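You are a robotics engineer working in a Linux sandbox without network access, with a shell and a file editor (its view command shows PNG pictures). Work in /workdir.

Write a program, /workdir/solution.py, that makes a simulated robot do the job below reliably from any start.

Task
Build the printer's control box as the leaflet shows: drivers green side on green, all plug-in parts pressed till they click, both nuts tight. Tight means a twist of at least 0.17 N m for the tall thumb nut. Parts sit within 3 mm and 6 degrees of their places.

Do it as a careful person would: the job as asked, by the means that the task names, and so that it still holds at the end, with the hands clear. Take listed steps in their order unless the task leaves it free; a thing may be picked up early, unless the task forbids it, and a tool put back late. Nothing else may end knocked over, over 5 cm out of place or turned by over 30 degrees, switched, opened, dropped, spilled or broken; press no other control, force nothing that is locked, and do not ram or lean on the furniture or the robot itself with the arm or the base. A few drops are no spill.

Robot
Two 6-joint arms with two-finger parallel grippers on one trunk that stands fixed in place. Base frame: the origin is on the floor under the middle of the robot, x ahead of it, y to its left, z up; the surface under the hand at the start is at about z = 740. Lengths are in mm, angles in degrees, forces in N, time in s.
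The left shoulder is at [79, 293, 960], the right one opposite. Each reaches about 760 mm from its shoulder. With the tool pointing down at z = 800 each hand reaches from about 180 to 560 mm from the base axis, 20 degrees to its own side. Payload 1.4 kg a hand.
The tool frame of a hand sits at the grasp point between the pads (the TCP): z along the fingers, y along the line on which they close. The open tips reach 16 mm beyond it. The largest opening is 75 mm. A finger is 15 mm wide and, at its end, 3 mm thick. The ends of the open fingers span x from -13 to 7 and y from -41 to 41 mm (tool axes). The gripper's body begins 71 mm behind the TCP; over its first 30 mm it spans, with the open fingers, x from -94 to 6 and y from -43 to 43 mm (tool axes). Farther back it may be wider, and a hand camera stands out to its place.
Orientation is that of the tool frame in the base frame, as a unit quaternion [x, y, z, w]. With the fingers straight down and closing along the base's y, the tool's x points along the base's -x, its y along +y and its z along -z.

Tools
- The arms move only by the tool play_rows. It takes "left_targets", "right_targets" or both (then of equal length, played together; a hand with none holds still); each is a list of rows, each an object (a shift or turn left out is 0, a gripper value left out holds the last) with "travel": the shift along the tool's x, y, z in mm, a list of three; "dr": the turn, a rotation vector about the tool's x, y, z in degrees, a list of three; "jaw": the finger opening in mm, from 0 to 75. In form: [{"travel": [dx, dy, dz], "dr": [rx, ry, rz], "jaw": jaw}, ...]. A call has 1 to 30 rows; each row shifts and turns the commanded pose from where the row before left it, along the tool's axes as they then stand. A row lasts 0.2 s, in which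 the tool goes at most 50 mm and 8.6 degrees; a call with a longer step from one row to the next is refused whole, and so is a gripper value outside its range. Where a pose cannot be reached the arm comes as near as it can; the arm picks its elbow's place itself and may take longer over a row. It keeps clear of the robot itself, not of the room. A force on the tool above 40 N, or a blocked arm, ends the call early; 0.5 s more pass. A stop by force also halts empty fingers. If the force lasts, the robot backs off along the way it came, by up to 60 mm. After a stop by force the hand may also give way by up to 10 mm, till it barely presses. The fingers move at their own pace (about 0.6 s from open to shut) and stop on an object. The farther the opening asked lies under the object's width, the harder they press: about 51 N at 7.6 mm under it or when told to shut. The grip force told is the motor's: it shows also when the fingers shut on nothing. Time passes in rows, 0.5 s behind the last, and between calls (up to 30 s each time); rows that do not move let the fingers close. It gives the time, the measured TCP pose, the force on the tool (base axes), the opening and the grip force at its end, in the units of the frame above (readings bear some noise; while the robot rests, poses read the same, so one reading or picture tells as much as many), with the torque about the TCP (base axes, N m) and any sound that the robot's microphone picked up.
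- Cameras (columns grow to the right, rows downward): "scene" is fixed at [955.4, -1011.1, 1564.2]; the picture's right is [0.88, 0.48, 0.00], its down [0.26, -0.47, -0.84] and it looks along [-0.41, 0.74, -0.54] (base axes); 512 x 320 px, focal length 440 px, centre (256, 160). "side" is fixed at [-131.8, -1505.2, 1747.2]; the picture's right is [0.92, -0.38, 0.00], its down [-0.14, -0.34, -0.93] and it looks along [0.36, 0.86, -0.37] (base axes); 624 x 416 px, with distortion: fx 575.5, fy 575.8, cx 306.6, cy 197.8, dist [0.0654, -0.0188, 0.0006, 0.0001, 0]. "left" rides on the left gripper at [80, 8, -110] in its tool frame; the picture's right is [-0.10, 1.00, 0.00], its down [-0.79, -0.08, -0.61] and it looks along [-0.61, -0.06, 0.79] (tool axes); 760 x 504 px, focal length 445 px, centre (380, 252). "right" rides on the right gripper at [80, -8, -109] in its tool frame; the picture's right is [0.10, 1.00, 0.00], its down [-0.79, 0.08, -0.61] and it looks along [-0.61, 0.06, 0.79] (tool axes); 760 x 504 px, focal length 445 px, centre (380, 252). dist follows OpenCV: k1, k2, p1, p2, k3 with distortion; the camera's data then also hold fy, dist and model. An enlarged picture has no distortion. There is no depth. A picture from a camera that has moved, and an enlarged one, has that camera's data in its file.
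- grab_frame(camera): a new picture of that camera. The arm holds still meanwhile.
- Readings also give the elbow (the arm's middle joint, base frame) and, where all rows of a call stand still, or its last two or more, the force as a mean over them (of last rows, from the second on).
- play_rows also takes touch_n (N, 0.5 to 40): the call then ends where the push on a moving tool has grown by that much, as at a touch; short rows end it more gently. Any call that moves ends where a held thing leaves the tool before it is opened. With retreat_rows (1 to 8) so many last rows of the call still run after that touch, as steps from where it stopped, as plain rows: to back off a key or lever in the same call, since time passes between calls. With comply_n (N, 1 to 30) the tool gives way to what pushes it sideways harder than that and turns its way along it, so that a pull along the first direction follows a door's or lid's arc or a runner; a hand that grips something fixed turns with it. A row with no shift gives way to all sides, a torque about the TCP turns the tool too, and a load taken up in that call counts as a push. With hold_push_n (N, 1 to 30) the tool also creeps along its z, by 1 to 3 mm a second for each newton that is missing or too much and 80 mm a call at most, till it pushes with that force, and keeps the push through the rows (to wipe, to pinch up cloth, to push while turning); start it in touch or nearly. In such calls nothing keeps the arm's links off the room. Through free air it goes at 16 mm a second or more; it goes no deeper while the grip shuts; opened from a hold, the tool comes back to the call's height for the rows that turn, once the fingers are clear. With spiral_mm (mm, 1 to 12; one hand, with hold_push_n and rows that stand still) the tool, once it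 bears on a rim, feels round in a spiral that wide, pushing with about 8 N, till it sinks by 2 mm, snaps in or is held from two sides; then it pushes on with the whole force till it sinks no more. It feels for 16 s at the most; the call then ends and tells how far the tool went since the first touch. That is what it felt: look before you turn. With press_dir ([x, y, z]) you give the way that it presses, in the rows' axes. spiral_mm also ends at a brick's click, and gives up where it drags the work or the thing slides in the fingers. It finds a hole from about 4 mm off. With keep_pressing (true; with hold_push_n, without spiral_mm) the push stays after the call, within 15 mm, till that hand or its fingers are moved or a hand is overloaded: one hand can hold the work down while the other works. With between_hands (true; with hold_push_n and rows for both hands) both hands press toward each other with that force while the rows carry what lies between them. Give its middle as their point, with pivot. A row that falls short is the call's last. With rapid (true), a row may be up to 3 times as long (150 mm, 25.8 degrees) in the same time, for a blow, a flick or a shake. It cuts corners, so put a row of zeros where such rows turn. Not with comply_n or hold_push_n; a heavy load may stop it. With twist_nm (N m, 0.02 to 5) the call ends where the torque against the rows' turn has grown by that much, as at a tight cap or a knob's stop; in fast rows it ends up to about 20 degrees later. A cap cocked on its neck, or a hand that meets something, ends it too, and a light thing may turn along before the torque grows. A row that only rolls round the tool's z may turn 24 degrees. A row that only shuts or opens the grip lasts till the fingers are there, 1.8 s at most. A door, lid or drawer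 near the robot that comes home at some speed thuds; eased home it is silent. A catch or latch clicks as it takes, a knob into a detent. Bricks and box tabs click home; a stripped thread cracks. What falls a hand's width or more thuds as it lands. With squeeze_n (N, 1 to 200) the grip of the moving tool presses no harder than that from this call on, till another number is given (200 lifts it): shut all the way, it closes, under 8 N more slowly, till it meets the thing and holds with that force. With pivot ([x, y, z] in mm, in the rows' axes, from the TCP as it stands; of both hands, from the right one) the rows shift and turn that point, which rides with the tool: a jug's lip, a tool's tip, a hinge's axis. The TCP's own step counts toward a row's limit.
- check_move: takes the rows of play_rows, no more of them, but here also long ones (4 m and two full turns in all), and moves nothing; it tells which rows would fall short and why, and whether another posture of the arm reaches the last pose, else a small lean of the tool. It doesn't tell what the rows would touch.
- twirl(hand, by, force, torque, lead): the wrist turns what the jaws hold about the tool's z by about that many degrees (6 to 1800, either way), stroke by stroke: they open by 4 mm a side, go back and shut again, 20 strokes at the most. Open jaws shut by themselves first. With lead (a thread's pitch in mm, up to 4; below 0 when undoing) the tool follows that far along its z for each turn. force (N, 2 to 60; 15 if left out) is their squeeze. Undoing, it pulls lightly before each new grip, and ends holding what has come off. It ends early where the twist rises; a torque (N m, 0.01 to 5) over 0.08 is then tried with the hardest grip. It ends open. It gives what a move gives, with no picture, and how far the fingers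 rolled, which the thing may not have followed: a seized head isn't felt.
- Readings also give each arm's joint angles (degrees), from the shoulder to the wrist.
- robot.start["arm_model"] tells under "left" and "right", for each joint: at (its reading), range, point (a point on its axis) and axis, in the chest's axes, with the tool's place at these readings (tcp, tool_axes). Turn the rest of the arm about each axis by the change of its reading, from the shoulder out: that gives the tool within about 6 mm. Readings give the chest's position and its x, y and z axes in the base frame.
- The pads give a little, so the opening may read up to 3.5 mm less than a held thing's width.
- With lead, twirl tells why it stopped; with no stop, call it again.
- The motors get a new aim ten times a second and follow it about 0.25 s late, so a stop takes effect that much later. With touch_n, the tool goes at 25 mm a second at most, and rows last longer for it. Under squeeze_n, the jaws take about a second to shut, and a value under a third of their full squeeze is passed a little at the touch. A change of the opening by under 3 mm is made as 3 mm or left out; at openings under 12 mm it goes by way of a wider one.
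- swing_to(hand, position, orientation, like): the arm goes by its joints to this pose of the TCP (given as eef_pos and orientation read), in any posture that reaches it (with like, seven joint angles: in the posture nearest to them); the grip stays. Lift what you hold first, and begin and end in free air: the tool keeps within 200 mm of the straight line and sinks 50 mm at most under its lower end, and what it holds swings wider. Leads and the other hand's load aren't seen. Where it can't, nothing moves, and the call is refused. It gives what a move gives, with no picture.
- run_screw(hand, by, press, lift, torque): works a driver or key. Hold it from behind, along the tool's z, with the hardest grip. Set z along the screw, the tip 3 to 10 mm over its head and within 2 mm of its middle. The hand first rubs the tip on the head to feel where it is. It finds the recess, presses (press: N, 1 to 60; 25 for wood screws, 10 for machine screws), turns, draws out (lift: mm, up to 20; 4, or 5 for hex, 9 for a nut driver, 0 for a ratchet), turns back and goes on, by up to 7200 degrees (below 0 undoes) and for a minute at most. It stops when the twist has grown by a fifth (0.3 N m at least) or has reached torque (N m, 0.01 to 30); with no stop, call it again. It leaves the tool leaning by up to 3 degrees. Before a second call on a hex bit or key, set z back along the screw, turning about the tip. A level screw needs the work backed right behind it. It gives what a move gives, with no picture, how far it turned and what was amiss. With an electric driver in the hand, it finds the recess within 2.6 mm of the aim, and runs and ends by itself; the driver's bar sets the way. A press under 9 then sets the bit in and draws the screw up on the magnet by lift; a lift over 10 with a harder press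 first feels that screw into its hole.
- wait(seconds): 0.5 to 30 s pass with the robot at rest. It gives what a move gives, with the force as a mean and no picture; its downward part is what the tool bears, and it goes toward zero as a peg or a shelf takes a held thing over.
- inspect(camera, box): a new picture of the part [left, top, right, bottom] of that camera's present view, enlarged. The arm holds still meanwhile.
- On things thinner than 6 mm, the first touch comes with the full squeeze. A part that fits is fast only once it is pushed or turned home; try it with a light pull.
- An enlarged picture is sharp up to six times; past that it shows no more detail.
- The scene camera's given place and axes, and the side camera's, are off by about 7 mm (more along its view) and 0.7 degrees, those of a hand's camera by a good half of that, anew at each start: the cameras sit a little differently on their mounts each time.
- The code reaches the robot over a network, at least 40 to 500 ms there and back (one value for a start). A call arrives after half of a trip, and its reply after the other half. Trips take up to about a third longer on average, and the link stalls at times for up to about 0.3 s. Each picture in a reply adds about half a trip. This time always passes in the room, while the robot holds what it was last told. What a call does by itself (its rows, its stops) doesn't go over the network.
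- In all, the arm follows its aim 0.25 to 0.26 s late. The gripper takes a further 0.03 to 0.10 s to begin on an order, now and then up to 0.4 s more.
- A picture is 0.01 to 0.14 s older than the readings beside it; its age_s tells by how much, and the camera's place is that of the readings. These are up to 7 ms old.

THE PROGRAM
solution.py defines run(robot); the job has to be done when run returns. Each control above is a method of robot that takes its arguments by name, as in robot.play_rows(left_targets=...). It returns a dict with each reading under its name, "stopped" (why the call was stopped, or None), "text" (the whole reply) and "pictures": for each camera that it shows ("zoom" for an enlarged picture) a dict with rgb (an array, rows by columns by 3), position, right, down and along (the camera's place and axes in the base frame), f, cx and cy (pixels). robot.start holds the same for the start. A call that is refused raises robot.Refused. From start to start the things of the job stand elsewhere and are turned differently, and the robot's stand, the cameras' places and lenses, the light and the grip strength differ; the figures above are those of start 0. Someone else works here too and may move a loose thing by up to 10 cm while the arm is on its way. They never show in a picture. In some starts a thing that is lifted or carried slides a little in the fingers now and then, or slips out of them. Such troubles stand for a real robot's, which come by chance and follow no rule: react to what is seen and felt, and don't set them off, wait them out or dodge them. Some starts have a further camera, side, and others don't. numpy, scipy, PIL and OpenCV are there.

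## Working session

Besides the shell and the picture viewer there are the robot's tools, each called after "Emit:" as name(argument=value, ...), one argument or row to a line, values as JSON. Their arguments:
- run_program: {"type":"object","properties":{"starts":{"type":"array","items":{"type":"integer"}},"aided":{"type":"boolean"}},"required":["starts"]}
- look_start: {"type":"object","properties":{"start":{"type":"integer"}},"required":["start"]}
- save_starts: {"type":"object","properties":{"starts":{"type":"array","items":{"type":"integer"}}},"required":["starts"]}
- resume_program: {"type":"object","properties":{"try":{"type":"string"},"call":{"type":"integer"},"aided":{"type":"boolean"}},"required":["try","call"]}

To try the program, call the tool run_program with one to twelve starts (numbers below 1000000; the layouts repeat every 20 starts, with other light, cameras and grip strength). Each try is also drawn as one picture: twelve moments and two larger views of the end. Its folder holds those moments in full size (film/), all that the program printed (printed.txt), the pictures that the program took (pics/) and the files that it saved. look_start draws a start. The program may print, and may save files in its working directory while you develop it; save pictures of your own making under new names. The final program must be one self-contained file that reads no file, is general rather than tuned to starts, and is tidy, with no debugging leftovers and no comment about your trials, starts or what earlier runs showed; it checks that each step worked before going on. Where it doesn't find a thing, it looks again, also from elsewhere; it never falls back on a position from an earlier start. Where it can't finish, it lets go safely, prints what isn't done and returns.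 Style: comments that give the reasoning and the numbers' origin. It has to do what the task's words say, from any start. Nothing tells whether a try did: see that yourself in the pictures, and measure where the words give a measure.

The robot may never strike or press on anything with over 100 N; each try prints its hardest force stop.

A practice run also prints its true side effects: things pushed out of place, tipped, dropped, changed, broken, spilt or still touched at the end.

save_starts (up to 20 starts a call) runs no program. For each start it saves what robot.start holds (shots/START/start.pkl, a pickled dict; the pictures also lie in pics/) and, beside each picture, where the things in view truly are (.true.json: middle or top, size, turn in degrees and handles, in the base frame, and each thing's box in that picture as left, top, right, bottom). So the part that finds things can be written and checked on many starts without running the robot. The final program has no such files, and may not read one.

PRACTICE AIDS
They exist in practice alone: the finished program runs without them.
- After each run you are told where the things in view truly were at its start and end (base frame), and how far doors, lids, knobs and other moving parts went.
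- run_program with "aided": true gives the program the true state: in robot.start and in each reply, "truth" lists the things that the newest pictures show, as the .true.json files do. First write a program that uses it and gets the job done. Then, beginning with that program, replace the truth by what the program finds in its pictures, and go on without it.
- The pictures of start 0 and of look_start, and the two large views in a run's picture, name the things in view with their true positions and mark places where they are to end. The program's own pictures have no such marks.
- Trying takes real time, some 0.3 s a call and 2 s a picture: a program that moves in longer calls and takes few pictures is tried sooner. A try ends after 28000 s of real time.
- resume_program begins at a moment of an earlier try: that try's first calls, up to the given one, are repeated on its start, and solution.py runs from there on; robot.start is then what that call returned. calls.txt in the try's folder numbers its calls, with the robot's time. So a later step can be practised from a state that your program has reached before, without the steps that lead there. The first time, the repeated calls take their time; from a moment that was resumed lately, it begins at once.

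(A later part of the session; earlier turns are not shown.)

```bash
cd /workdir && cat src/30_shape.py src/40_vision.py
```

```text
# ---------------------------------------------------------------------------
# Shapes: unions of convex, coloured solids
# ---------------------------------------------------------------------------

COLOURS = 12
BLUE, PURPLE, GREEN, TEAL, ORANGE, RED, GOLD, BLACK, GREY, UNKNOWN, GLARE, OLIVE = range(COLOURS)


def box(colour, x, y, z, bevel=0):
    """A box; each extent is (from, to), or a width that is centred on 0. A bevel stands for round edges."""
    spans = [(-e / 2, e / 2) if np.isscalar(e) else e for e in (x, y, z)]
    corners = np.array(list(itertools.product(*spans)), float)
    if bevel:
        inward = bevel * np.sign(corners.mean(0) - corners)
        corners = np.vstack([corners + inward * (1 - axis) for axis in (X, Y, Z)])
    return colour, corners


def rod(colour, x, y, *rings, sides=16):
    """An upright round solid through rings of (diameter, z)."""
    a = np.linspace(0, 2 * np.pi, sides, endpoint=False)
    return colour, np.vstack([np.c_[x + d / 2 * np.cos(a), y + d / 2 * np.sin(a), 0 * a + z]
                              for d, z in rings])


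def around(middle, width):
    return middle - width / 2, middle + width / 2


class Shape:
    """Solids as half spaces (for rays and clearances) and as points on their edges (for fitting).

    sheen lists (colour, other colour that it may take on by mirroring); that counts 0.7 as much.
    """

    def __init__(self, solids, step=1.0, upright=False, sheen=()):
        self.solids, self.upright, self.tints = solids, upright, np.eye(COLOURS, dtype=np.float32)
        for pair in sheen:
            self.tints[pair] = 0.7
        planes, colours, self.first, marks = [], [], [], []
        for colour, corners in solids:
            hull = ConvexHull(corners)
            _, keep, face = np.unique(hull.equations.round(4) + 0.0, axis=0,
                                      return_index=True, return_inverse=True)
            face = face.ravel() + len(planes)
            self.first.append(len(planes))
            planes += list(hull.equations[keep])
            colours += [colour] * len(keep)
            for i, k in itertools.product(range(len(face)), range(3)):
                j = hull.neighbors[i, k]
                if i < j and face[i] != face[j]:
                    a, b = corners[np.delete(hull.simplices[i], k)]
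                    length = norm(b - a)
                    n = max(1, round(length / step))
                    marks += [[*(a + (b - a) * (m + 0.5) / n), *(b - a) / length,
                               face[i], face[j], min(1, length / step)] for m in range(n)]
        self.planes = np.array(planes, np.float32)
        self.colours = np.array(colours + [UNKNOWN])
        self.owner = np.searchsorted(self.first, np.arange(len(planes)), side='right') - 1
        marks = np.array(marks)
        self.points, self.tangents, self.weights = marks[:, :3], marks[:, 3:6], marks[:, 8]
        self.faces = marks[:, 6:8].astype(int)
        self.corners = np.vstack([corners for _, corners in solids])
        self.middle = (self.corners.min(0) + self.corners.max(0)) / 2
        self.radius = norm(self.corners - self.middle, axis=1).max()

    def cast(self, origin, rays):
        """For each ray the distance (in ray lengths) to the first face and its number, -1 for none."""
        slope = self.planes[:, :3] @ np.asarray(rays, np.float32).T
        slope[slope == 0] = 1e-9
        t = -(self.planes @ np.float32([*origin, 1]))[:, None] / slope
        entry = np.where(slope < 0, t, -np.inf)
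        near = np.maximum.reduceat(entry, self.first)
        far = np.minimum.reduceat(np.where(slope > 0, t, np.inf), self.first)
        near[(near > far) | (near <= 0)] = np.inf
        solid, depth = near.argmin(0), near.min(0)
        face = np.where(self.owner[:, None] == solid, entry, -np.inf).argmax(0)
        return depth, np.where(np.isfinite(depth), face, -1)

    def clearance(self, points):
        """How far each point lies outside the shape (a lower bound; below 0 inside)."""
        height = self.planes[:, :3] @ np.float32(points).T + self.planes[:, 3:]
        return np.maximum.reduceat(height, self.first).min(0)

    def edges(self, eye, pixel):
        """The edge points that show from eye: their numbers, the colours on both sides, and which
        side is the brighter (+1 the second, -1 the first, 0 not known).

        The sides are told by two rays, 1.5 pixels (of this angle, in radians) either way. The light
        comes from above, so on an upright shape a top is brighter than a wall of the same colour.
        """
        rays = self.points - eye
        normals = self.planes[self.faces, :3]
        facing = np.einsum('nkj,nj->nk', normals, rays) < 0
        sharp = np.einsum('nj,nj->n', normals[:, 0], normals[:, 1]) < 0.6
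        ids = np.flatnonzero(facing.any(1) & (sharp | ~facing.all(1)))
        rays = rays[ids]
        side = np.cross(rays, self.tangents[ids])
        side *= (1.5 * pixel * norm(rays, axis=1) / (norm(side, axis=1) + 1e-9))[:, None]
        depth, face = self.cast(eye, np.vstack([rays, rays - side, rays + side]))
        depth, face = depth.reshape(3, -1), face.reshape(3, -1)
        one, other = self.colours[face[1]], self.colours[face[2]]
        flush = (one == other) & (np.abs(self.planes[face[1]] - self.planes[face[2]]).max(1) < 0.05)
        shows = (depth[0] > 1 - 0.15 / norm(rays, axis=1)) & ~flush
        top = self.planes[face, 2] > 0.9
        brighter = (top[2] * 1 - top[1]) * (one == other) * (face[1:] >= 0).all(0) * self.upright
        return ids[shows], one[shows], other[shows], brighter[shows]


# ---------------------------------------------------------------------------
# Pictures and the fitting of shapes to them
# ---------------------------------------------------------------------------

# Hue, its tolerance and the least saturation of the parts' colours, as the hand cameras show them.
HUES = {BLUE: (218, 20, 0.50), PURPLE: (272, 26, 0.24), GREEN: (138, 30, 0.30), TEAL: (178, 18, 0.3),
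        ORANGE: (22, 11, 0.55), RED: (5, 19, 0.3), GOLD: (44, 13, 0.38), OLIVE: (100, 42, 0.3)}
# Black and grey tell less than a bright colour does, since shadows and the table look like them.
TELLING = np.float32([1] * BLACK + [0.3, 0.3, 0, 0, 0])
# Card, hood and case have a larger radius than this, the other parts a smaller one.
LARGE = 50


def ramp(value, low, high):
    return np.clip((value - low) / (high - low), 0, 1)


def colour_scores(rgb):
    """How well (0 to 1) each pixel fits each of the colours; the last axis counts the colours."""
    flat = np.float32(rgb).reshape(-1, 1, 3)
    hue, _, value = cv2.cvtColor(flat / 255, cv2.COLOR_RGB2HSV).reshape(-1, 3).T
    value = value * 255
    # The constant keeps the grain of dark pixels from passing for colour.
    strength = (value - flat.reshape(-1, 3).min(1)) / (value + 8)
    scores = np.ones((len(hue), COLOURS), np.float32)
    for colour, (middle, width, least) in HUES.items():
        off = np.abs((hue - middle + 180) % 360 - 180)
        scores[:, colour] = ramp(off, 1.3 * width, 0.7 * width) * ramp(strength, 0.65 * least, 1.1 * least)
    scores[:, GREY] = ramp(strength, 0.42, 0.22)
    scores[:, BLACK] = np.maximum(scores[:, GREY], ramp(value, 40, 20)) * ramp(value, 150, 70)
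    # The card's board and the hood's top may mirror the lamp, which bleaches them.
    scores[:, GLARE] = ramp(value, 130, 180) * ramp(strength, 0.4, 0.3) * (1 - scores[:, GREEN:TEAL + 1].max(1))
    return scores.reshape(*np.shape(rgb)[:-1], COLOURS)


def white_of(rgb):
    """A camera's colour cast, from the nearly grey pixels (table, boards, walls) of one of its pictures."""
    pixels = np.float32(rgb[::4, ::4]).reshape(-1, 3)
    pixels = pixels[(pixels.min(1) > 0.7 * pixels.max(1)) & (pixels.max(1) > 50) & (pixels.max(1) < 245)]
    return np.median(pixels / pixels.mean(1, keepdims=True), axis=0) if len(pixels) else np.ones(3)


class View:
    """A picture with its lens; all points are in the camera's frame (right, down, along)."""

    def __init__(self, picture, white):
        self.picture, self.f, self.centre = picture, picture['f'], np.array([picture['cx'], picture['cy']])
        rgb = np.float32(picture['rgb']) / np.float32(white)
        # An enlarged picture may lie all in shade; brighten it.
        gain = np.clip(170 / np.percentile(rgb[::8, ::8].max(2), 85), 1, 2.2)
        self.levels = [cv2.GaussianBlur(rgb * np.float32(gain), (0, 0), 0.7)]
        for _ in range(4):
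            self.levels.append(cv2.pyrDown(self.levels[-1]))
        self.size = np.array(picture['rgb'].shape[1::-1])

    def pixel(self, points):
        points = np.asarray(points)
        return points[..., :2] / np.maximum(points[..., 2:], 1) * self.f + self.centre

    def ray(self, pixels):
        flat = (np.asarray(pixels, float) - self.centre) / self.f
        return np.concatenate([flat, np.ones_like(flat[..., :1])], -1)

    def holds(self, pixels, margin=3):
        return ((pixels > margin) & (pixels < self.size - margin)).all(-1)

    def colours(self, pixels, spacing=1.0):
        """Colours on a grid of pixels, smoothed to suit the grid's spacing."""
        level = int(np.clip(np.log2(max(spacing, 1)) + 0.3, 0, 4))
        grid = np.float32((pixels - 0.5) / 2 ** level)
        return cv2.remap(self.levels[level], grid, None, cv2.INTER_LINEAR, borderMode=cv2.BORDER_REPLICATE)


def hidden(points, blockers):
    """Which points (camera frame) lie behind one of the blockers, a list of (shape, pose)."""
    behind = np.zeros(len(points), bool)
    for shape, T in blockers:
        back = inv(T)
        behind |= shape.cast(back[:3, 3], points @ back[:3, :3].T)[0] < 1
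    return behind


class Outline:
    """The edges of a shape that one view should show, and the search for them in it."""

    REACH = 10

    def __init__(self, shape, T, view, blockers, most=900):
        ids, one, other, brighter = shape.edges(inv(T)[:3, 3], max(1 / view.f, 1 / 1200))
        points = carry(T, shape.points[ids])
        keep = np.flatnonzero(view.holds(view.pixel(points)) & (points[:, 2] > 20))
        keep = keep[::len(keep) // most + 1]
        keep = keep[~hidden(points[keep], blockers)]
        self.view, self.one, self.other, self.brighter = view, one[keep], other[keep], brighter[keep]
        ids, self.tints = ids[keep], shape.tints
        self.points, self.tangents, self.weights = shape.points[ids], shape.tangents[ids], shape.weights[ids]

    def search(self, T, spread):
        """Each point's offset to its best edge (pixels), that edge's worth, and d(offset)/d(point)."""
        view, k = self.view, self.REACH
        points = carry(T, self.points)
        across = np.cross(points, self.tangents @ T[:3, :3].T)
        across /= norm(across[:, :2], axis=1, keepdims=True) + 1e-9
        spacing = max(1.0, spread / 3.5)
        steps = np.arange(-k - 2, k + 3) * spacing
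        rgb = view.colours(view.pixel(points)[:, None] + across[:, None, :2] * steps[:, None], spacing)
        # Square roots even out the contrast of lit and shaded places.
        root = np.sqrt(rgb + 4)
        change = root[:, 3:-1] - root[:, 1:-3]
        contrast = norm(change, axis=2)
        scores, rows = colour_scores(rgb), np.arange(len(points))
        worth = contrast / (contrast + 0.8) * np.where(change.sum(2) * self.brighter[:, None] < 0, 0.15, 1)
        for own, across_it, part in ((self.one, self.other, slice(0, -4)), (self.other, self.one, slice(4, None))):
            fits = np.minimum(np.einsum('nkc,nc->nk', scores[:, part], self.tints[own]), 1)
            # The background may be anything but the bright colour that borders on it.
            stands_out = (own == UNKNOWN) & (across_it < BLACK)
            fits[stands_out] = 1 - scores[rows, part, across_it][stands_out]
            worth *= 0.15 + 0.85 * fits
        crest = np.zeros(contrast.shape, bool)
        crest[:, 1:-1] = (contrast[:, 1:-1] >= contrast[:, :-2]) & (contrast[:, 1:-1] > contrast[:, 2:])
        worth *= crest
        best = (worth * np.exp(-0.5 * (steps[2:-2] / spread) ** 2)).argmax(1).clip(1, 2 * k - 1)
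        a, b, c = (contrast[rows, best + i] for i in (-1, 0, 1))
        offset = (best - k + np.clip((c - a) / (4 * b - 2 * a - 2 * c + 1e-6), -0.5, 0.5)) * spacing
        return offset, worth[rows, best] * self.weights, across * view.f / points[:, 2:]


class Fit:
    """A fitted pose. quality is the mean worth of the shape's edges there, count their number,
    agreement the share of its area that has the right colour."""

    def __init__(self, T, quality, count):
        self.T, self.quality, self.count, self.agreement = T, quality, count, 0

    @property
    def score(self):
        return self.quality + self.agreement


def fit(shape, T, views, spread, blockers=(), doubt=(10, 10), rounds=3):
    """Slide a shape's edges onto the pictures' edges, starting from pose T in the camera's frame.

    spread is how far (mm) the edges are looked for at first; it halves down to a pixel or two.
    doubt (mm, degrees; one number each, or three each in the shape's axes) ties the pose to T
    where the pictures say little.
    """
    start = T
    stiffness = 1 / np.r_[np.ones(3) * doubt[0], np.radians(np.ones(3) * doubt[1])] ** 2
    finest = 1.5 * norm(carry(T, shape.middle)) / max(view.f for view in views)
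    stages = np.geomspace(max(spread, finest), finest, 2 + int(np.log2(max(spread / finest, 1))))
    seen_at = None
    for reach in stages:
        if seen_at is None or max(gap(T, seen_at)) > 2:
            outlines = [o for o in (Outline(shape, T, view, blockers) for view in views) if len(o.points)]
            seen_at = T
        if not outlines:
            return Fit(start, 0, 0)
        for _ in range(rounds):
            rows, offsets, weights, scales = [], [], [], []
            for outline in outlines:
                distance = max(np.median(carry(T, outline.points)[:, 2]), 20)
                pixels = max(reach * outline.view.f / distance, 1.5)
                offset, worth, slope = outline.search(T, pixels)
                slope = slope @ T[:3, :3]
                rows.append(np.c_[slope, np.cross(outline.points - shape.middle, slope)])
                offsets.append(offset)
                weights.append(worth)
                scales.append(np.full(len(offset), pixels))
            J, offset, worth, scale = (np.concatenate(a) for a in (rows, offsets, weights, scales))
            away = np.r_[carry(inv(T) @ start, shape.middle) - shape.middle, np.radians(turn_of(inv(T) @ start))]
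            step = np.zeros(6)
            for _ in range(3):
                # Neighbouring points err alike, so about five of them count as one.
                w = 0.2 * worth / scale ** 2 / (1 + (2 * (offset - J @ step) / scale) ** 2)
                step = np.linalg.solve((J.T * w) @ J + np.diag(stiffness), (J.T * w) @ offset + stiffness * away)
            T = T @ shift(shape.middle + step[:3]) @ spin(np.degrees(step[3:])) @ shift(-shape.middle)
    total = sum(outline.weights.sum() for outline in outlines)
    return Fit(T, (worth * np.exp(-0.5 * (offset / scale) ** 2)).sum() / total, total)


def overlay(shape, T, view, blockers=(), reach=0, cells=64):
    """Lay the shape's colours over the picture and slide them, by up to reach (mm), to where they agree best.

    Returns the pose there, and the share of the area that agrees, less colour that spills over.
    """
    pixels, middle = view.pixel(carry(T, shape.corners)), carry(T, shape.middle)
    margin = 0.15 * np.ptp(pixels, axis=0).max()
    low, high = np.maximum(pixels.min(0) - margin, 1), np.minimum(pixels.max(0) + margin, view.size - 1)
    if (high - low).min() < 16 or middle[2] < 20:
        return T, 0.0
    cell = np.sqrt(np.prod(high - low)) / cells
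    n = int(reach * view.f / middle[2] / cell)
    grid = np.stack(np.meshgrid(*(a + cell * np.arange(-n, (b - a) // cell + 1 + n) for a, b in zip(low, high))), -1)
    scores = colour_scores(view.colours(grid, cell / 2))
    inner = grid[n:grid.shape[0] - n, n:grid.shape[1] - n]
    rays = view.ray(inner).reshape(-1, 3)
    depth, face = shape.cast(inv(T)[:3, 3], rays @ T[:3, :3])
    free = ~hidden(rays * np.minimum(depth, middle[2])[:, None], blockers)
    paint = np.eye(COLOURS, dtype=np.float32)[shape.colours[face]] * free[:, None] * TELLING
    total = max(paint.sum(), 1)
    paint = paint @ shape.tints
    paint[free & (face < 0), max(sorted({*shape.colours} & {*range(BLACK)}), key=paint.sum(0).item)] = -0.5
    paint = paint.reshape(*inner.shape[:2], COLOURS)
    match = sum(cv2.matchTemplate(scores[..., c], paint[..., c], cv2.TM_CCORR)
                for c in np.flatnonzero(shape.tints[shape.colours].any(0))) / total
    slides = np.stack(np.meshgrid(*[np.arange(-n, n + 1)] * 2), -1).reshape(-1, 2)
    best = (match.ravel() - 0.03 * norm(slides, axis=1) / max(n, 1)).argmax()
    return shift([*slides[best] * cell * middle[2] / view.f, 0]) @ T, max(match.ravel()[best], 0)


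def best_fit(shape, starts, views, blockers=(), doubt=(15, 15), spread=None):
    """The best of the fits from several starting poses, by edges and colours together."""
    fits = [fit(shape, T, views, spread or max(1.5, 0.04 * shape.radius), blockers, doubt) for T in starts]
    for found in fits:
        found.agreement = overlay(shape, found.T, views[0], blockers)[1]
    return max(fits, key=lambda found: found.score, default=Fit(np.eye(4), 0, 0))


def retilt(shape, found, views, blockers, doubt=(15, 15)):
    """A small part looks much alike tilted one way or the other, so try tilts all round the line of sight;
    or, if it is in doubt by 8 degrees or more about one axis only, about that."""
    middle, free = carry(found.T, shape.middle), np.ones(3) * doubt[1] >= 8
    axes = [side * axis for axis in found.T[:3, :3].T[free] for side in (1, -1)]
    if free.all():
        axes = [align(Z, middle) @ turn(degrees * Z) @ X for degrees in range(0, 360, 60)]
    starts = [shift(middle) @ spin(degrees * axis) @ shift(-middle) @ found.T for degrees in (18, 36) for axis in axes]
    other = best_fit(shape, starts, views, blockers, doubt if not free.all() else (15, 15))
    return other if other.score > found.score + (0.03 if free.all() else 0.08) else found


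def sweep(shape, T, view, blockers, reach, count=4):
    """A large shape has many edges side by side, and a fit may catch on the wrong ones. So try every shift up
    to reach (mm), at some distances and turns; return the poses with the most edges on the picture's."""
    outline = Outline(shape, T, view, blockers, 400)
    if not len(outline.points):
        return []
    middle = carry(T, outline.points.mean(0))
    cell = 0.7 * view.f / middle[2]
    n = int(reach / 0.7) + 1
    grid = np.stack(np.meshgrid(*(np.arange(size // cell) * cell for size in view.size)), -1)
    root = np.sqrt(view.colours(grid, cell) + 4)
    dx, dy = (cv2.Sobel(root, -1, *order) / 4 for order in ((1, 0), (0, 1)))
    maps = []
    for a in np.arange(8) * np.pi / 8:
        contrast = norm(np.cos(a) * dx + np.sin(a) * dy, axis=2)
        line = np.zeros((3, 3), np.uint8)
        line[1 + round(np.sin(a)), 1 + round(np.cos(a))] = line[1 - round(np.sin(a)), 1 - round(np.cos(a))] = 1
        worth = contrast / (contrast + 0.8) * (contrast >= cv2.dilate(contrast, line))
        maps.append(np.pad(cv2.GaussianBlur(worth, (0, 0), 1), n))
    windows = np.lib.stride_tricks.sliding_window_view(np.array(maps), (2 * n + 1,) * 2, (1, 2))
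    across = np.cross(carry(T, outline.points), outline.tangents @ T[:3, :3].T)
    ways = np.int32(np.round(np.arctan2(across[:, 1], across[:, 0]) * 8 / np.pi)) % 8
    found, steps = [], int(reach / 2.6)
    for farther, yaw in itertools.product(np.arange(-steps, steps + 1) * 1.5, np.arange(-2.4, 2.5, 0.6)):
        P = shift(middle + farther * unit(middle)) @ spin(yaw * T[:3, 2]) @ shift(-middle) @ T
        u, v = np.clip(np.int32(np.round(view.pixel(carry(P, outline.points)) / cell)), 0, np.array(grid.shape[1::-1]) - 1).T
        score = np.tensordot(outline.weights, windows[ways, v, u], 1)
        for peak in np.flatnonzero((score == cv2.dilate(score, np.ones((5, 5)))) & (score > 0.9 * score.max())):
            row, column = divmod(peak, 2 * n + 1)
            found.append((score[row, column], shift([0.7 * (column - n), 0.7 * (row - n), 0]) @ P))
    best = []
    for _, P in sorted(found, key=lambda item: -item[0]):
        if len(best) < count and all(max(gap(P, other)) > 2.5 for other in best):
            best.append(P)
    return best


def track(shape, T, views, blockers, reach, doubt):
    """Find a shape that is within reach (mm) of pose T and turned about as there."""
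    if shape.radius < LARGE:
        slid = overlay(shape, T, views[0], blockers, reach)[0]
        found = best_fit(shape, [slid] if gap(slid, T)[0] < 0.7 else [slid, T], views, blockers, doubt)
        return retilt(shape, found, views, blockers, doubt)
    starts = sweep(shape, T, views[0], blockers, reach) + [fit(shape, T, views, 4, blockers, doubt).T]
    return best_fit(shape, starts, views, blockers, doubt, spread=1.2)


def sphere(n):
    """n directions spread evenly (a Fibonacci spiral)."""
    i = np.arange(n)
    z = 1 - (2 * i + 1) / n
    a = i * np.pi * (3 - np.sqrt(5))
    return np.c_[np.sqrt(1 - z * z) * np.cos(a), np.sqrt(1 - z * z) * np.sin(a), z]


class Templates:
    """Coarse colour maps of a shape from 240 sides (13 degrees apart), to find it in any attitude."""

    CELLS, SLIDE = 28, 7
    SIDES = [align(d, Z) for d in sphere(240)]

    def __init__(self, shape, rolls=24):
        self.shape, self.rolls, self.maps = shape, np.arange(rolls) * 360 / rolls, {}
        self.cell = 2 * shape.radius / self.CELLS
        self.colours = sorted(set(shape.colours) - {GREY, UNKNOWN})

    def side(self, i):
        if i not in self.maps:
            far, R = 12 * self.shape.radius, self.SIDES[i]
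            ticks = (np.arange(2 * self.CELLS) + 0.5 - self.CELLS) * self.cell / 2
            rays = np.stack(np.broadcast_arrays(ticks, ticks[:, None], far), -1).reshape(-1, 3)
            colour = self.shape.colours[self.shape.cast(self.shape.middle - far * R[2], rays @ R)[1]]
            fine = (colour == np.array(self.colours)[:, None]) * TELLING[self.colours, None]
            self.maps[i] = np.float32(fine.reshape(-1, self.CELLS, 2, self.CELLS, 2).mean((2, 4)).ravel())
        return self.maps[i]

    def guesses(self, view, place, allowed=None, count=8):
        """The most likely poses near place (camera frame), as (score, pose), best first.

        allowed tells from a stack of rotations which of them can be.
        """
        ticks = (np.arange(self.CELLS + 2 * self.SLIDE) + 0.5 - self.CELLS / 2 - self.SLIDE) * self.cell
        flat = np.stack(np.broadcast_arrays(ticks, ticks[:, None], 0), -1)
        found = []
        for roll in self.rolls:
            axes = align(Z, place) @ turn(Z * roll)
            turns = axes @ np.array(self.SIDES)
            sides = np.flatnonzero(allowed(turns)) if allowed else np.arange(len(turns))
            if not len(sides):
                continue
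            pixels = view.pixel(place + flat @ axes.T)
            scores = colour_scores(view.colours(pixels, self.cell * view.f / norm(place)))[..., self.colours]
            scores = (scores - 0.4) * view.holds(pixels, 0)[..., None]
            windows = np.lib.stride_tricks.sliding_window_view(scores, (self.CELLS,) * 2, (0, 1))
            match = windows.reshape((2 * self.SLIDE + 1) ** 2, -1) @ np.array([self.side(i) for i in sides]).T
            for k in np.argsort(-match.max(0))[:12]:
                row, column = divmod(match[:, k].argmax(), 2 * self.SLIDE + 1)
                middle = place + axes @ [column - self.SLIDE, row - self.SLIDE, 0] * self.cell
                found.append((match[:, k].max(), pose(turns[sides[k]], middle) @ shift(-self.shape.middle)))
        best = []
        for score, T in sorted(found, key=lambda item: -item[0]):
            if len(best) < count and all(gap(T, other)[1] > 24 for _, other in best):
                best.append((score, T))
        return best
```

```bash
cd /workdir && cat src/50_parts.py src/70_search.py
```

```text
# ---------------------------------------------------------------------------
# The gripper and the parts. Sizes that the task doesn't give are measured in enlarged pictures.
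# ---------------------------------------------------------------------------

TIP = 16
# A finger's cross sections: z, least x, and the inner and outer y beyond half the opening.
SECTIONS = [(TIP, -4.8, -0.2, 1.9), (14.8, -6.3, -0.2, 2.4), (7, -13.1, 0, 3.8), (-10, -28, 0.5, 6.8),
            (-34.5, -51, 2.4, 17.2), (-58, -94, 5.6, 27.4), (-71, -94, 5.6, 27.4)]


def finger_solids(opening, play=0):
    """Both fingers in the tool's frame; with play, all that they sweep in opening by that much a side."""
    rings = [[[x, opening / 2 + y, z] for x in (least, 5.8 if z == TIP else 6.84 + z / 97) for y in (inner, outer + play)]
             for z, least, inner, outer in SECTIONS]
    return [(BLACK, np.vstack(rings[a:b]) * [1, side, 1])
            for side in (1, -1) for a, b in ((0, 3), (2, 4), (3, 5), (4, 7))]


@functools.lru_cache(None)
def fingers(opening):
    """The fingers and their rail, as the cameras see them."""
    return Shape(finger_solids(opening) + [box(BLACK, (-94, 16), 150, (-100, -64))], step=2)


@functools.lru_cache(None)
def gripper(opening, play=0):
    """Fingers, body, wrist and camera, for clearances. Its skin is a cloud of points, each with the
    slack that it needs: an error of aim grows with the distance from the fingertips."""
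    solids = finger_solids(opening, play) + [box(BLACK, (-94, 6), 86, (-170, -71)),
                                             box(BLACK, (6, 64), 30, (-135, -100)),
                                             box(BLACK, (62, 98), 46, (-128, -92))]
    shape = Shape(solids, step=50)
    skin = [(a + b) / 2 for _, corners in solids for a, b in itertools.combinations_with_replacement(corners, 2)]
    skin = np.array(skin)
    away = norm(skin - TIP * Z, axis=1) - opening / 2
    keep = np.unique((skin / (1.5 + 0.15 * away[:, None])).round() * 1000 + (away[:, None] // 12), axis=0,
                     return_index=True)[1]
    shape.skin, shape.slack = skin[keep], 0.08 * np.maximum(away[keep] - 10, 0)
    return shape


class Grasp:
    """The tool's pose in a part's frame, the part's width there, and how far the fingertips overlap it."""

    def __init__(self, T, width, depth=4, cost=0):
        self.T, self.width, self.depth, self.cost = T, width, depth, cost

    def likeness(self, other):
        """From 0 to 1: how far the fingers come to the same spots, and from the same side."""
        near = norm(carry(self.T, 12 * Z) - carry(other.T, 12 * Z)) < 4
        return (abs(self.T[:3, 1] @ other.T[:3, 1]) > 0.8) * (0.7 * near + 0.3 * (gap(self.T, other.T)[1] < 35))


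class Kind:
    """What is known of one kind of part. In its own frame it stands as it does when built in.

    colours, area  tell its spot in a picture (mm2).
    grips          are (closing axis, width, point between the pads, how far the tips pass it, cost).
    foot, entry    a corner of what has to find its holes, and how high the part rests if that misses.
    twins, mimics  are turns that change nothing, and turns that change little.
    handed         it would go in either way round, but only one is right.
    bulk           is a coarse shape for clearances.
    lean           is how far (degrees) the tool may lean in setting the part in its place.
    phases         are the turns about its axis in which a lobed, otherwise round part may show.
    least          is the edge quality that a true fit has at the least; more edges, more chance hits.
    """

    def __init__(self, name, solids, colours, area, grips, foot=(0, 0, 0), entry=0, twins=(), mimics=(),
                 handed=False, bulk=None, lean=33, phases=(0,), least=0.25, **drawing):
        self.name, self.colours, self.area, self.grips = name, colours, area, grips
        self.feet, self.entry = np.array([[x, y, 1] for x in (-1, 1) for y in (-1, 1)]) * foot, entry
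        self.twins, self.mimics, self.handed = [np.eye(4), *twins], mimics, handed
        self.lean, self.least = lean, least
        self.looks = [Shape([(colour, carry(spin(degrees * Z), corners)) for colour, corners in solids], **drawing)
                      for degrees in phases]
        self.shape = self.looks[0]
        self.bulk = Shape(bulk or solids, step=3)
        self.templates = Templates(self.shape)
        self.small = bool(self.shape.radius < LARGE)

    def accepts(self, found):
        return found.quality > self.least and found.agreement > 0.48 and found.count > 20

    def overlap(self, T, width, within):
        """How far the fingertips, with the tool at T, have passed what the part has at both pads,
        which are that wide apart. It is 0 if a pad has nothing within so many millimetres."""
        x, y, z = carry(inv(T), self.bulk.points).T
        pads = [(x < 7.5) & (x > z - 21.5) & (np.abs(side * y - width / 2) < within) for side in (1, -1)]
        return TIP - max(z[pad].min(initial=TIP) for pad in pads)

    def pinched(self, grasp):
        """The grasp as the shut pads leave it: they centre the part and line it up."""
        T = grasp.T @ shift(12 * Z)
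        axis = max((*np.eye(3), *-np.eye(3)), key=lambda axis: axis @ T[:3, 1])
        point = next(point for _, width, point, _, _ in self.grips if width == grasp.width)
        T = pose(align(T[:3, 1], axis) @ T[:3, :3], T[:3, 3] + axis * ((point - T[:3, 3]) @ axis))
        return Grasp(T @ shift(-12 * Z), grasp.width, grasp.depth)

    def grasps(self):
        """Each grip from all sides, 15 degrees apart, where the fingers touch nothing else of the part."""
        found = []
        for (axis, width, point, depth, cost), side, degrees in itertools.product(self.grips, (1, -1), range(0, 360, 15)):
            along = turn(axis * degrees) @ np.roll(axis, 1)
            T = pose(np.c_[np.cross(side * axis, along), side * axis, along], point) @ shift([-1, 0, depth - TIP])
            hand = gripper(width + 1)
            if min(self.bulk.clearance(carry(T, hand.skin + Z)).min(),
                   hand.clearance(carry(inv(T), self.bulk.points) - Z).min()) > 0:
                found.append(Grasp(T, width, depth, cost))
        return found


def flip(axis, height=0):
    """Half a turn about an axis through (0, 0, height)."""
    return shift(height * Z) @ spin(180 * axis) @ shift(-height * Z)


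ROWS = ((-6.35, GREEN), (6.35, BLACK))
BAYS = (-42, -14, 14, 42)
HOLES = list(itertools.product((-59, 59), (-35, 35)))
STUDS = (-86, 86)

# The small parts have their origin where they meet their socket's top.
DRIVER = Kind(
    'motor driver',
    [box(PURPLE, 15.45, 20.3, (2.46, 4.08)), box(BLUE, 12.95, 13.87, (4.1, 6.1))]
    + [box(BLUE, around(2.99 * k, 1), 13.87, (6.1, 16.9)) for k in range(-2, 3)]
    + [box(colour, around(x, 2.75), 20.3, z) for x, colour in ROWS for z in ((0, 2.46), (4.08, 4.64))]
    + [box(GOLD, around(x, 0.73), around(2.54 * (k - 3.5), 0.73), (-6.05, 0)) for x, _ in ROWS for k in range(8)],
    (BLUE, PURPLE), (40, 2000),
    [(X, 12.95, (0, 0, 12), 4, 0), (Y, 13.87, (0, 0, 12), 4, 0), (X, 15.45, (0, 0, 0), 4.5, 0), (Y, 20.3, (0, 0, 0), 4.5, 0)],
    foot=(6.35, 8.9, -6.05), entry=6.05, mimics=[flip(Z)], handed=True,
    bulk=[box(BLUE, 12.95, 13.87, (4.1, 16.9)), box(PURPLE, 15.45, 20.3, (0, 4.6)), box(GOLD, 13.4, 18.5, (-6.05, 0))])

TERMINAL = Kind(
    'terminal block',
    [box(ORANGE, 21.8, 11.1, (0, 14.05), 0.65),
     (ORANGE, np.vstack([box(0, 20.35, 7.1, (-6.55, 0))[1], box(0, 19.3, 6.05, (-7.55, 0))[1][::2]]))]
    + [box(GREY, around(5.08 * (k - 1.5), 3.44), around(y, 0.2), around(5.53, 5.2)) for k in range(4) for y in (-5.55, 5.55)]
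    + [rod(GREY, 5.08 * (k - 1.5), 0, (3.4, 13.95), (3.4, 14.15), sides=12) for k in range(4)],
    (ORANGE,), (60, 1200),
    [(X, 21.8, (0, 0, 9.5), 4, 0), (Y, 11.1, (0, 0, 9.5), 4, 0), (X, 21.8, (0, 0, 0), 4, 0), (Y, 11.1, (0, 0, 0), 4, 1)],
    foot=(9.7, 3, -7.55), entry=7.55, twins=[flip(Z)], mimics=[flip(X, 3.25)],
    bulk=[box(ORANGE, 21.8, 11.1, (0, 14.05)), box(ORANGE, 20.35, 7.1, (-7.55, 0))])

FUSE = Kind(
    'fuse',
    [box(RED, 19, 5, (0, 12.4), 0.4)] + [box(GREY, around(x, 5.3), 0.7, (-6.55, 0)) for x in (-4.68, 4.68)],
    (RED,), (25, 700),
    # Held by its faces it shows edge-on to the camera, which then can't tell how it leans.
    [(X, 19, (0, 0, 8), 3, 0), (X, 19, (0, 0, 1), 3, 0), (Y, 5, (0, 0, 8.5), 3.5, 14), (Y, 5, (0, 0, 1), 3, 15),
     (Z, 18.95, (0, 0, 2.9), 3, 24)],
    foot=(7.3, 0, -6.55), entry=6.55, twins=[flip(Z)], mimics=[flip(X, 6.2)],
    bulk=[box(RED, 19, 5, (0, 12.4)), box(GREY, 14.7, 0.7, (-6.55, 0))], least=0.22, sheen=[(GREY, GREEN)])

# The knob has ten lobes; every other one of them together make a convex solid.
KNOB = np.array([turn((lobe + a) * Z) @ [11.5 + 0.5 * np.cos(np.radians(10 * a)) - bevel, 0, z]
                 for lobe in range(0, 360, 72) for a in (-9, -4, 4, 9) for bevel, z in ((0.5, 31), (0, 31.5), (0, 41), (1, 42))])
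NUT = Kind(
    'thumb nut',
    [rod(GOLD, 0, 0, (13, 0), (14, 0.5), (14, 32), sides=24), (GREY, KNOB), (GREY, KNOB @ turn(36 * Z)),
     rod(BLACK, 0, 0, (7, -0.1), (7, 42.1))],
    (GOLD,), (60, 1000),
    [(axis, width, (0, 0, z), depth, 0) for axis in (X, Y) for width, z, depth in ((14, 7, 5), (14, 21, 5), (24, 36, 6))],
    entry=9, twins=[spin(degrees * Z) for degrees in range(30, 360, 30)], mimics=[spin(12 * Z), spin(24 * Z)],
    bulk=[rod(GOLD, 0, 0, (14, 0), (14, 31), sides=12), rod(GREY, 0, 0, (24, 31), (24, 42), sides=12)],
    phases=(0, -12, 12), sheen=[(GOLD, OLIVE)])

# The card has its origin on top of its board. A thin plate on each socket draws the socket's mouth.
SOCKETS = ([(colour, bay + x, 22, 4.2, 22, 2.5, 20.5) for bay in BAYS for x, colour in ROWS]
           + [(ORANGE, -38, -22, 24.2, 11.2, 22.2, 9.2), (BLACK, 38, -20, 21.3, 7.9, 16.7, 3.2)])
SOCKET_TOP = 8.5
CARD = Kind(
    'card',
    [box(GREEN, 128, 80, (-1.6, 0))]
    + [box(colour, around(x, w), around(y, d), (0, SOCKET_TOP - 0.06)) for colour, x, y, w, d, _, _ in SOCKETS]
    + [box(colour, around(x, w), around(y, d), (8.3, SOCKET_TOP)) for colour, x, y, _, _, w, d in SOCKETS]
    + [rod(GREY, bay, 22, (6.1, 4.9), (6.1, 5.2)) for bay in BAYS]
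    + [box(BLACK, around(3.14 * k, 1.24), around(-12, 19.7), (0, 15.9)) for k in range(-3, 4)]
    + [rod(GREY, x, y, (4.4, -0.1), (4.4, 0.06), sides=12) for x, y in HOLES],
    (GREEN,), (2500, 20000),
    [(X, 20.1, (0, -12, 9), 4, 0), (Y, 19.7, (0, -12, 9), 4, 3)],
    foot=(59, 35, -1.6), entry=6,
    bulk=[box(GREEN, 128, 80, (-1.6, 0)), box(BLACK, 101, around(22, 22), (0, SOCKET_TOP)),
          box(BLACK, 20.1, around(-12, 19.7), (0, 15.9))]
    + [box(colour, around(x, w), around(y, d), (0, SOCKET_TOP)) for colour, x, y, w, d, _, _ in SOCKETS[-2:]],
    lean=48, least=0.3, step=1.5, sheen=[(GREEN, GLARE)])

HOOD = Kind(
    'hood',
    [box(TEAL, 144, 96, (0, 34), 0.6), box(BLACK, 40, 40, (32, 46), 1.4), rod(GREY, 0, 0, (11.6, 45.9), (11.6, 46.1))]
    + [box(BLACK, around(side * x, 2), 60, (33.9, 34.1)) for side in (-1, 1) for x in range(34, 59, 6)]
    + [rod(TEAL, x, 0, (22, 0), (22, 6), sides=24) for x in STUDS],
    (TEAL,), (4000, 40000),
    [(axis, 40, (0, 0, z), 3, cost + more) for axis, cost in ((X, 0), (Y, 3)) for z, more in ((39, 0), (41.5, 1))],
    foot=(86, 0, 0), entry=15, twins=[flip(Z)],
    bulk=[box(TEAL, 144, 96, (0, 34)), box(BLACK, 40, 40, (34, 45.5)), box(TEAL, 194, 22, (0, 6))],
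    lean=48, least=0.36, step=2, upright=True, sheen=[(TEAL, GLARE)])

# The case has its origin on the table, and is known by its yellow bar.
RIM = 14
CASE = Kind(
    'case',
    [box(GREY, 144, 96, (2, 6)), box(GOLD, 60, (-57, -48), (2, 12), 0.4)]
    + [box(GREY, 144, (45 * s, 48 * s), (6, RIM)) for s in (-1, 1)]
    + [box(GREY, (69 * s, 72 * s), 90, (6, RIM)) for s in (-1, 1)]
    + [box(GREY, (72 * s, 98 * s), 24, (2, RIM)) for s in (-1, 1)]
    + [rod(UNKNOWN, x, 0, (6, RIM), (6, 28), (4, 29)) for x in STUDS]
    + [rod(GREY, x, y, (8, 6), (8, 12)) for x, y in HOLES]
    + [rod(GOLD, x, y, (3.15, 12), (3.15, 16.5), (1.5, 18), sides=12) for x, y in HOLES],
    (GOLD,), (200, 1500),
    [(Y, 24, (x, 0, 9), 4, 0) for x in (-88, 88)],
    bulk=[box(BLACK, 144, (-57, 48), (0, RIM)), box(BLACK, 196, 24, (0, RIM))]
    + [box(GREY, around(x, 6), 6, (RIM, 29)) for x in STUDS],
    lean=48, least=0.38, step=1.5, upright=True)

# The leaflet's steps in their order: which part goes on which, and its seat there.
CARD_SEAT, HOOD_SEAT, NUT_SEATS = shift(13.6 * Z), shift(RIM * Z), [shift([x, 0, 6]) for x in STUDS]
STEPS = ([(CARD, CASE, CARD_SEAT)]
         + [(DRIVER, CARD, shift([bay, 22, SOCKET_TOP])) for bay in BAYS]
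         + [(TERMINAL, CARD, shift([-38, -22, SOCKET_TOP])), (FUSE, CARD, shift([38, -20, SOCKET_TOP]))]
         + [(HOOD, CASE, HOOD_SEAT)]
         + [(NUT, HOOD, seat) for seat in NUT_SEATS])


# ---------------------------------------------------------------------------
# Finding the parts, and calibrating the arms on the way
# ---------------------------------------------------------------------------

# The part of the table that the hands can serve, as cells 30 mm apart.
CELLS = np.array(list(itertools.product(range(130, 700, 30), range(-500, 660, 30), [TABLE + 10])), float)


def spots(hand, view, kind):
    """Where patches of the kind's colours and size lie (base frame), apart from the parts that are known."""
    scores = colour_scores(view.levels[0])
    # Red is taken widely, since the glossy fuse mirrors the green card; so it takes in the terminal's orange.
    mask = np.uint8(scores[..., kind.colours].sum(-1) - scores[..., ORANGE] * (kind is FUSE) > 0.5)
    for part in hand.bench.parts:
        for colour, corners in part.kind.shape.solids:
            points = carry(inv(hand.eye) @ part.T, corners)
            if colour in kind.colours and points[:, 2].min() > 20 and not part.lost:
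                hull = cv2.convexHull(np.int32(view.pixel(points)))
                cv2.polylines(cv2.fillConvexPoly(mask, hull, 0), [hull], True, 0, 7 if part.kind is kind else 13)
    count, labels = cv2.connectedComponents(cv2.dilate(mask, np.ones((5, 5), np.uint8)))
    found = []
    for label in range(1, count):
        pixels = np.argwhere((labels == label) & (mask > 0))[:, ::-1]
        ray = hand.eye[:3, :3] @ view.ray(pixels.mean(0))
        depth = (TABLE + 6 + min(kind.shape.radius / 3, 20) - hand.eye[2, 3]) / min(ray[2], -0.1)
        place, area = hand.eye[:3, 3] + depth * ray, len(pixels) * (depth / view.f) ** 2
        if (kind.area[0] < area < kind.area[1] and view.holds(pixels.mean(0), 15)
                and norm((CELLS - place)[:, :2], axis=1).min() < 40):
            found.append((area, place))
    return [place for _, place in sorted(found, key=lambda item: -item[0])]


def recognise(kind, view, place, up, blockers):
    """Fit a kind of part in any attitude near place (camera frame); a large part that lies is right side up."""
    allowed = None if kind.small or up is None else lambda turns: turns[:, :, 2] @ up > 0.9
    starts = [T for _, T in kind.templates.guesses(view, place, allowed, 4 if allowed else 8)]
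    found = best_fit(kind.shape, starts, [view], blockers)
    found = best_fit(kind.shape, [found.T] + [found.T @ mimic for mimic in kind.mimics], [view], blockers)
    return retilt(kind.shape, found, [view], blockers) if kind.small else found


def identify(hand, kind, place, slack=0):
    """Enlarge a spot. Returns the new part that lies there and its score, or None and 0.

    Its size in the picture tells its distance, so prints and things on the floor come out at a wrong height.
    """
    size = kind.shape.radius * (1.7 if kind is CASE else 1.3)
    view = hand.zoom(place + np.vstack([np.eye(3), -np.eye(3)]) * size, 0.2 * size)
    back, part = inv(hand.eye), Part(kind, shift(place))
    if kind is CASE:
        found = recognise_case(view, back, hand.blockers())
    else:
        found = recognise(kind, view, carry(back, place), back[:3, 2], hand.blockers())
    for base in (base for base in hand.bench.built if base.kind is kind and base.lost):
        # What has been plugged in hides some of it.
        riders = [(other.kind.shape, found.T @ inv(base.T) @ other.T) for other in hand.bench.built if other.kind.small]
        found = track(kind.shape, found.T, [view], hand.blockers() + riders, 8, (4, 3))
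    if not hand.note(part, found, view, hand.blockers()):
        return None, 0
    whole = view.holds(view.pixel(carry(found.T, kind.shape.corners))).mean() > (0.5 if kind is CASE else 0.9)
    known = any(other.kind is kind and not other.lost
                and norm(other.middle - part.middle) < (20 if gap(other.T, part.T)[1] < 12 and other in hand.bench.built else 10)
                for other in hand.bench.parts)
    lying = -20 - slack < part.corners[:, 2].min() - TABLE < 45 + slack
    return (part, found.score) if found.quality > 0.3 and whole and lying and not known else (None, 0)


def recognise_case(view, back, blockers):
    """The case lies flat, so its yellow bar tells its pose but for the side on which the body lies."""
    mask = np.uint8(colour_scores(view.levels[0])[..., GOLD] > 0.5)
    count, labels, sizes, _ = cv2.connectedComponentsWithStats(mask)
    starts, eye = [], inv(back)
    for label in 1 + np.argsort(-sizes[1:, cv2.CC_STAT_AREA])[:2]:
        rays = view.ray(np.argwhere(labels == label)[:, ::-1]) @ back[:3, :3]
        bar = eye[:3, 3] + rays * ((TABLE + 10 - eye[2, 3]) / rays[:, 2:])
        along = np.linalg.svd(bar - bar.mean(0), full_matrices=False)[2][0]
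        starts += [back @ pose(turn((heading(along) + yaw) * Z), bar.mean(0)) @ shift([0, 52.5, -10])
                   for yaw in (-2, 2, 178, 182)]
    rough = best_fit(CASE.shape, starts, [view], blockers, ((6, 6, 2), (0.3, 0.3, 4)))
    return track(CASE.shape, rough.T, [view], blockers, 8, (4, (0.5, 0.5, 2))) if starts else rough


def coverage(hand, poses, points=CELLS):
    """For each tool pose, which points its camera shows well: near, steeply, and not behind the open fingers."""
    eyes = poses @ hand.mount
    x, y, z = carry_each(inv(eyes), points).transpose(2, 0, 1)
    rays = points - eyes[:, None, :3, 3]
    distance = norm(rays, axis=2)
    free = (y < -0.15 * z) | (np.abs(x) < 0.2 * z) & (y < 0.3 * z) | (np.abs(x) > 0.5 * z + y) & (y < 0.1 * z)
    return free & (np.abs(x) < 0.78 * z) & (y > -0.52 * z) & (distance < 520) & (rays[..., 2] < -0.62 * distance)


def survey(bench, wanted, near=None, views=14, slack=0):
    """Look over the table until the wanted numbers of parts are known, each time from the place that
    shows most of what has been seen least. With near, the cells around that point count most."""
    def missing():
        return [kind for kind, n in wanted.items() if sum(part.kind is kind and not part.lost for part in bench.parts) < n]

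    worth, dismissed, doubtful = np.ones(len(CELLS)), [], []
    if near is not None:
        worth = 0.02 + np.exp(-0.5 * (norm((CELLS - near)[:, :2], axis=1) / 120) ** 2)
    for _ in range(views):
        if not missing():
            break
        options = []
        for hand in (hand for hand in bench.hands if not hand.load):
            poses = np.vstack([hand.viewpoints(target, 370, 130)[i % 3::3] for i, target in enumerate(CELLS[::11])
                               if target[1] * hand.arm.side > -120])
            gains = coverage(hand, poses) @ worth * (1 - np.abs(hand.arm.joints(poses) - hand.q).max(1) / 900)
            if hand.other.load:
                gains *= (-hand.arm.side * carry_each(poses, hand.arm.HULL)[..., 1]).max(1) < 170
            # A little chance in the choice, so that a second search doesn't repeat the first.
            gains *= bench.random.uniform(0.9, 1, len(gains))
            options.append((gains.max(), poses[gains.argmax()], hand))
        _, T, hand = max(options, key=lambda option: option[0])
        hand.other.withdraw()
        hand.travel(T)
        hand.set_jaws(75)
        worth[coverage(hand, hand.T[None])[0]] *= 0.1
        view = hand.photo()
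        for kind in missing():
            # Parts that touch make one spot, so the spots are told anew after each find.
            tried = []
            while kind in missing():
                places = [place for place in spots(hand, view, kind) if all(norm(place - other) > 5 for other in tried)
                          and sum(k is kind and norm(place - other) < 25 for k, other in dismissed) < 2]
                if not places:
                    break
                place = places[0]
                tried.append(place)
                if coverage(hand, hand.T[None], place[None]).all():
                    part, score = identify(hand, kind, place, slack)
                    # A weak find counts only when a second view has it at the same place.
                    if part and (score > 1.1 or any(other.kind is kind and norm(other.middle - part.middle) < 12
                                                    and gap(eye, hand.eye)[0] > 40 for other, eye in doubtful)):
                        bench.add(part)
                        continue
                    if part:
                        doubtful.append((part, hand.eye))
                    else:
                        dismissed.append((kind, place))
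                # Ill seen from here: worth a look from elsewhere.
                worth[norm(CELLS - place, axis=1).argmin()] += 0.05 * worth.sum() * (kind in missing())
    return missing()


def fit_mount(hand, views):
    """Find how the camera sits on the hand; along its view that may be 15 mm from what is told. In the
    median of several pictures the background fades, and the front half of the open fingers stays sharp."""
    view = View(dict(views[0].picture, rgb=np.median([view.picture['rgb'] for view in views], axis=0)), hand.white)
    shape = Shape(finger_solids(75))
    shape.weights *= (shape.points[:, 2] > -35) & (np.abs(shape.tangents[:, 2]) > 0.1)
    fits = [fit(shape, shift([0, y, z]) @ inv(hand.mount), [view], 8, doubt=(10, 0.3)) for y in (-6, 0, 6) for z in (-12, 0, 12)]
    hand.mount = inv(max(fits, key=lambda found: found.quality).T)


def sight(hand, card, count=6):
    """Look at the card from postures as unlike as can be. Returns the sightings, for calibrate()."""
    hand.other.withdraw()
    hand.set_jaws(75)
    poses = np.vstack([hand.viewpoints(card.middle, distance, 120) for distance in (270, 330, 390)])
    joints, chosen = hand.arm.joints(poses), [hand.arm.room(poses).argmax()]
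    while len(chosen) < count:
        chosen.append(norm((joints[:, None] - joints[chosen]) / [1, 1, 1, 1, 1, 2], axis=2).min(1).argmax())
    seen, views = [], []
    for i in sorted(chosen, key=lambda i: abs(joints[i, 5] - 118 * np.sign(hand.q[5]))):
        hand.travel(poses[i])
        views.append(hand.photo())
        for place in sorted(spots(hand, views[-1], CARD), key=lambda place: norm(place - card.middle))[:1]:
            part, _ = identify(hand, CARD, place, slack=40)
            if part:
                seen.append((hand.q, inv(hand.eye) @ part.T))
    fit_mount(hand, views)
    return [(hand.arm, q, hand.mount @ T) for q, T in seen]


def calibrate_on_card(bench):
    """Both hands look at the card, the part with the most edges. Should it be moved meanwhile, begin again."""
    for _ in range(3):
        if survey(bench, {CARD: 1}, near=np.array([450, 0, TABLE]), slack=40):
            break
        card = bench.parts.pop()
        sightings = [sight(hand, card) for hand in bench.hands]
        if min(map(len, sightings)) >= 4:
            good = np.split(calibrate(sum(sightings, [])) < 5, [len(sightings[0])])
            if min(map(sum, good)) >= 4:
                return
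    raise Trouble('the card could not be seen well enough to calibrate the arms')
```

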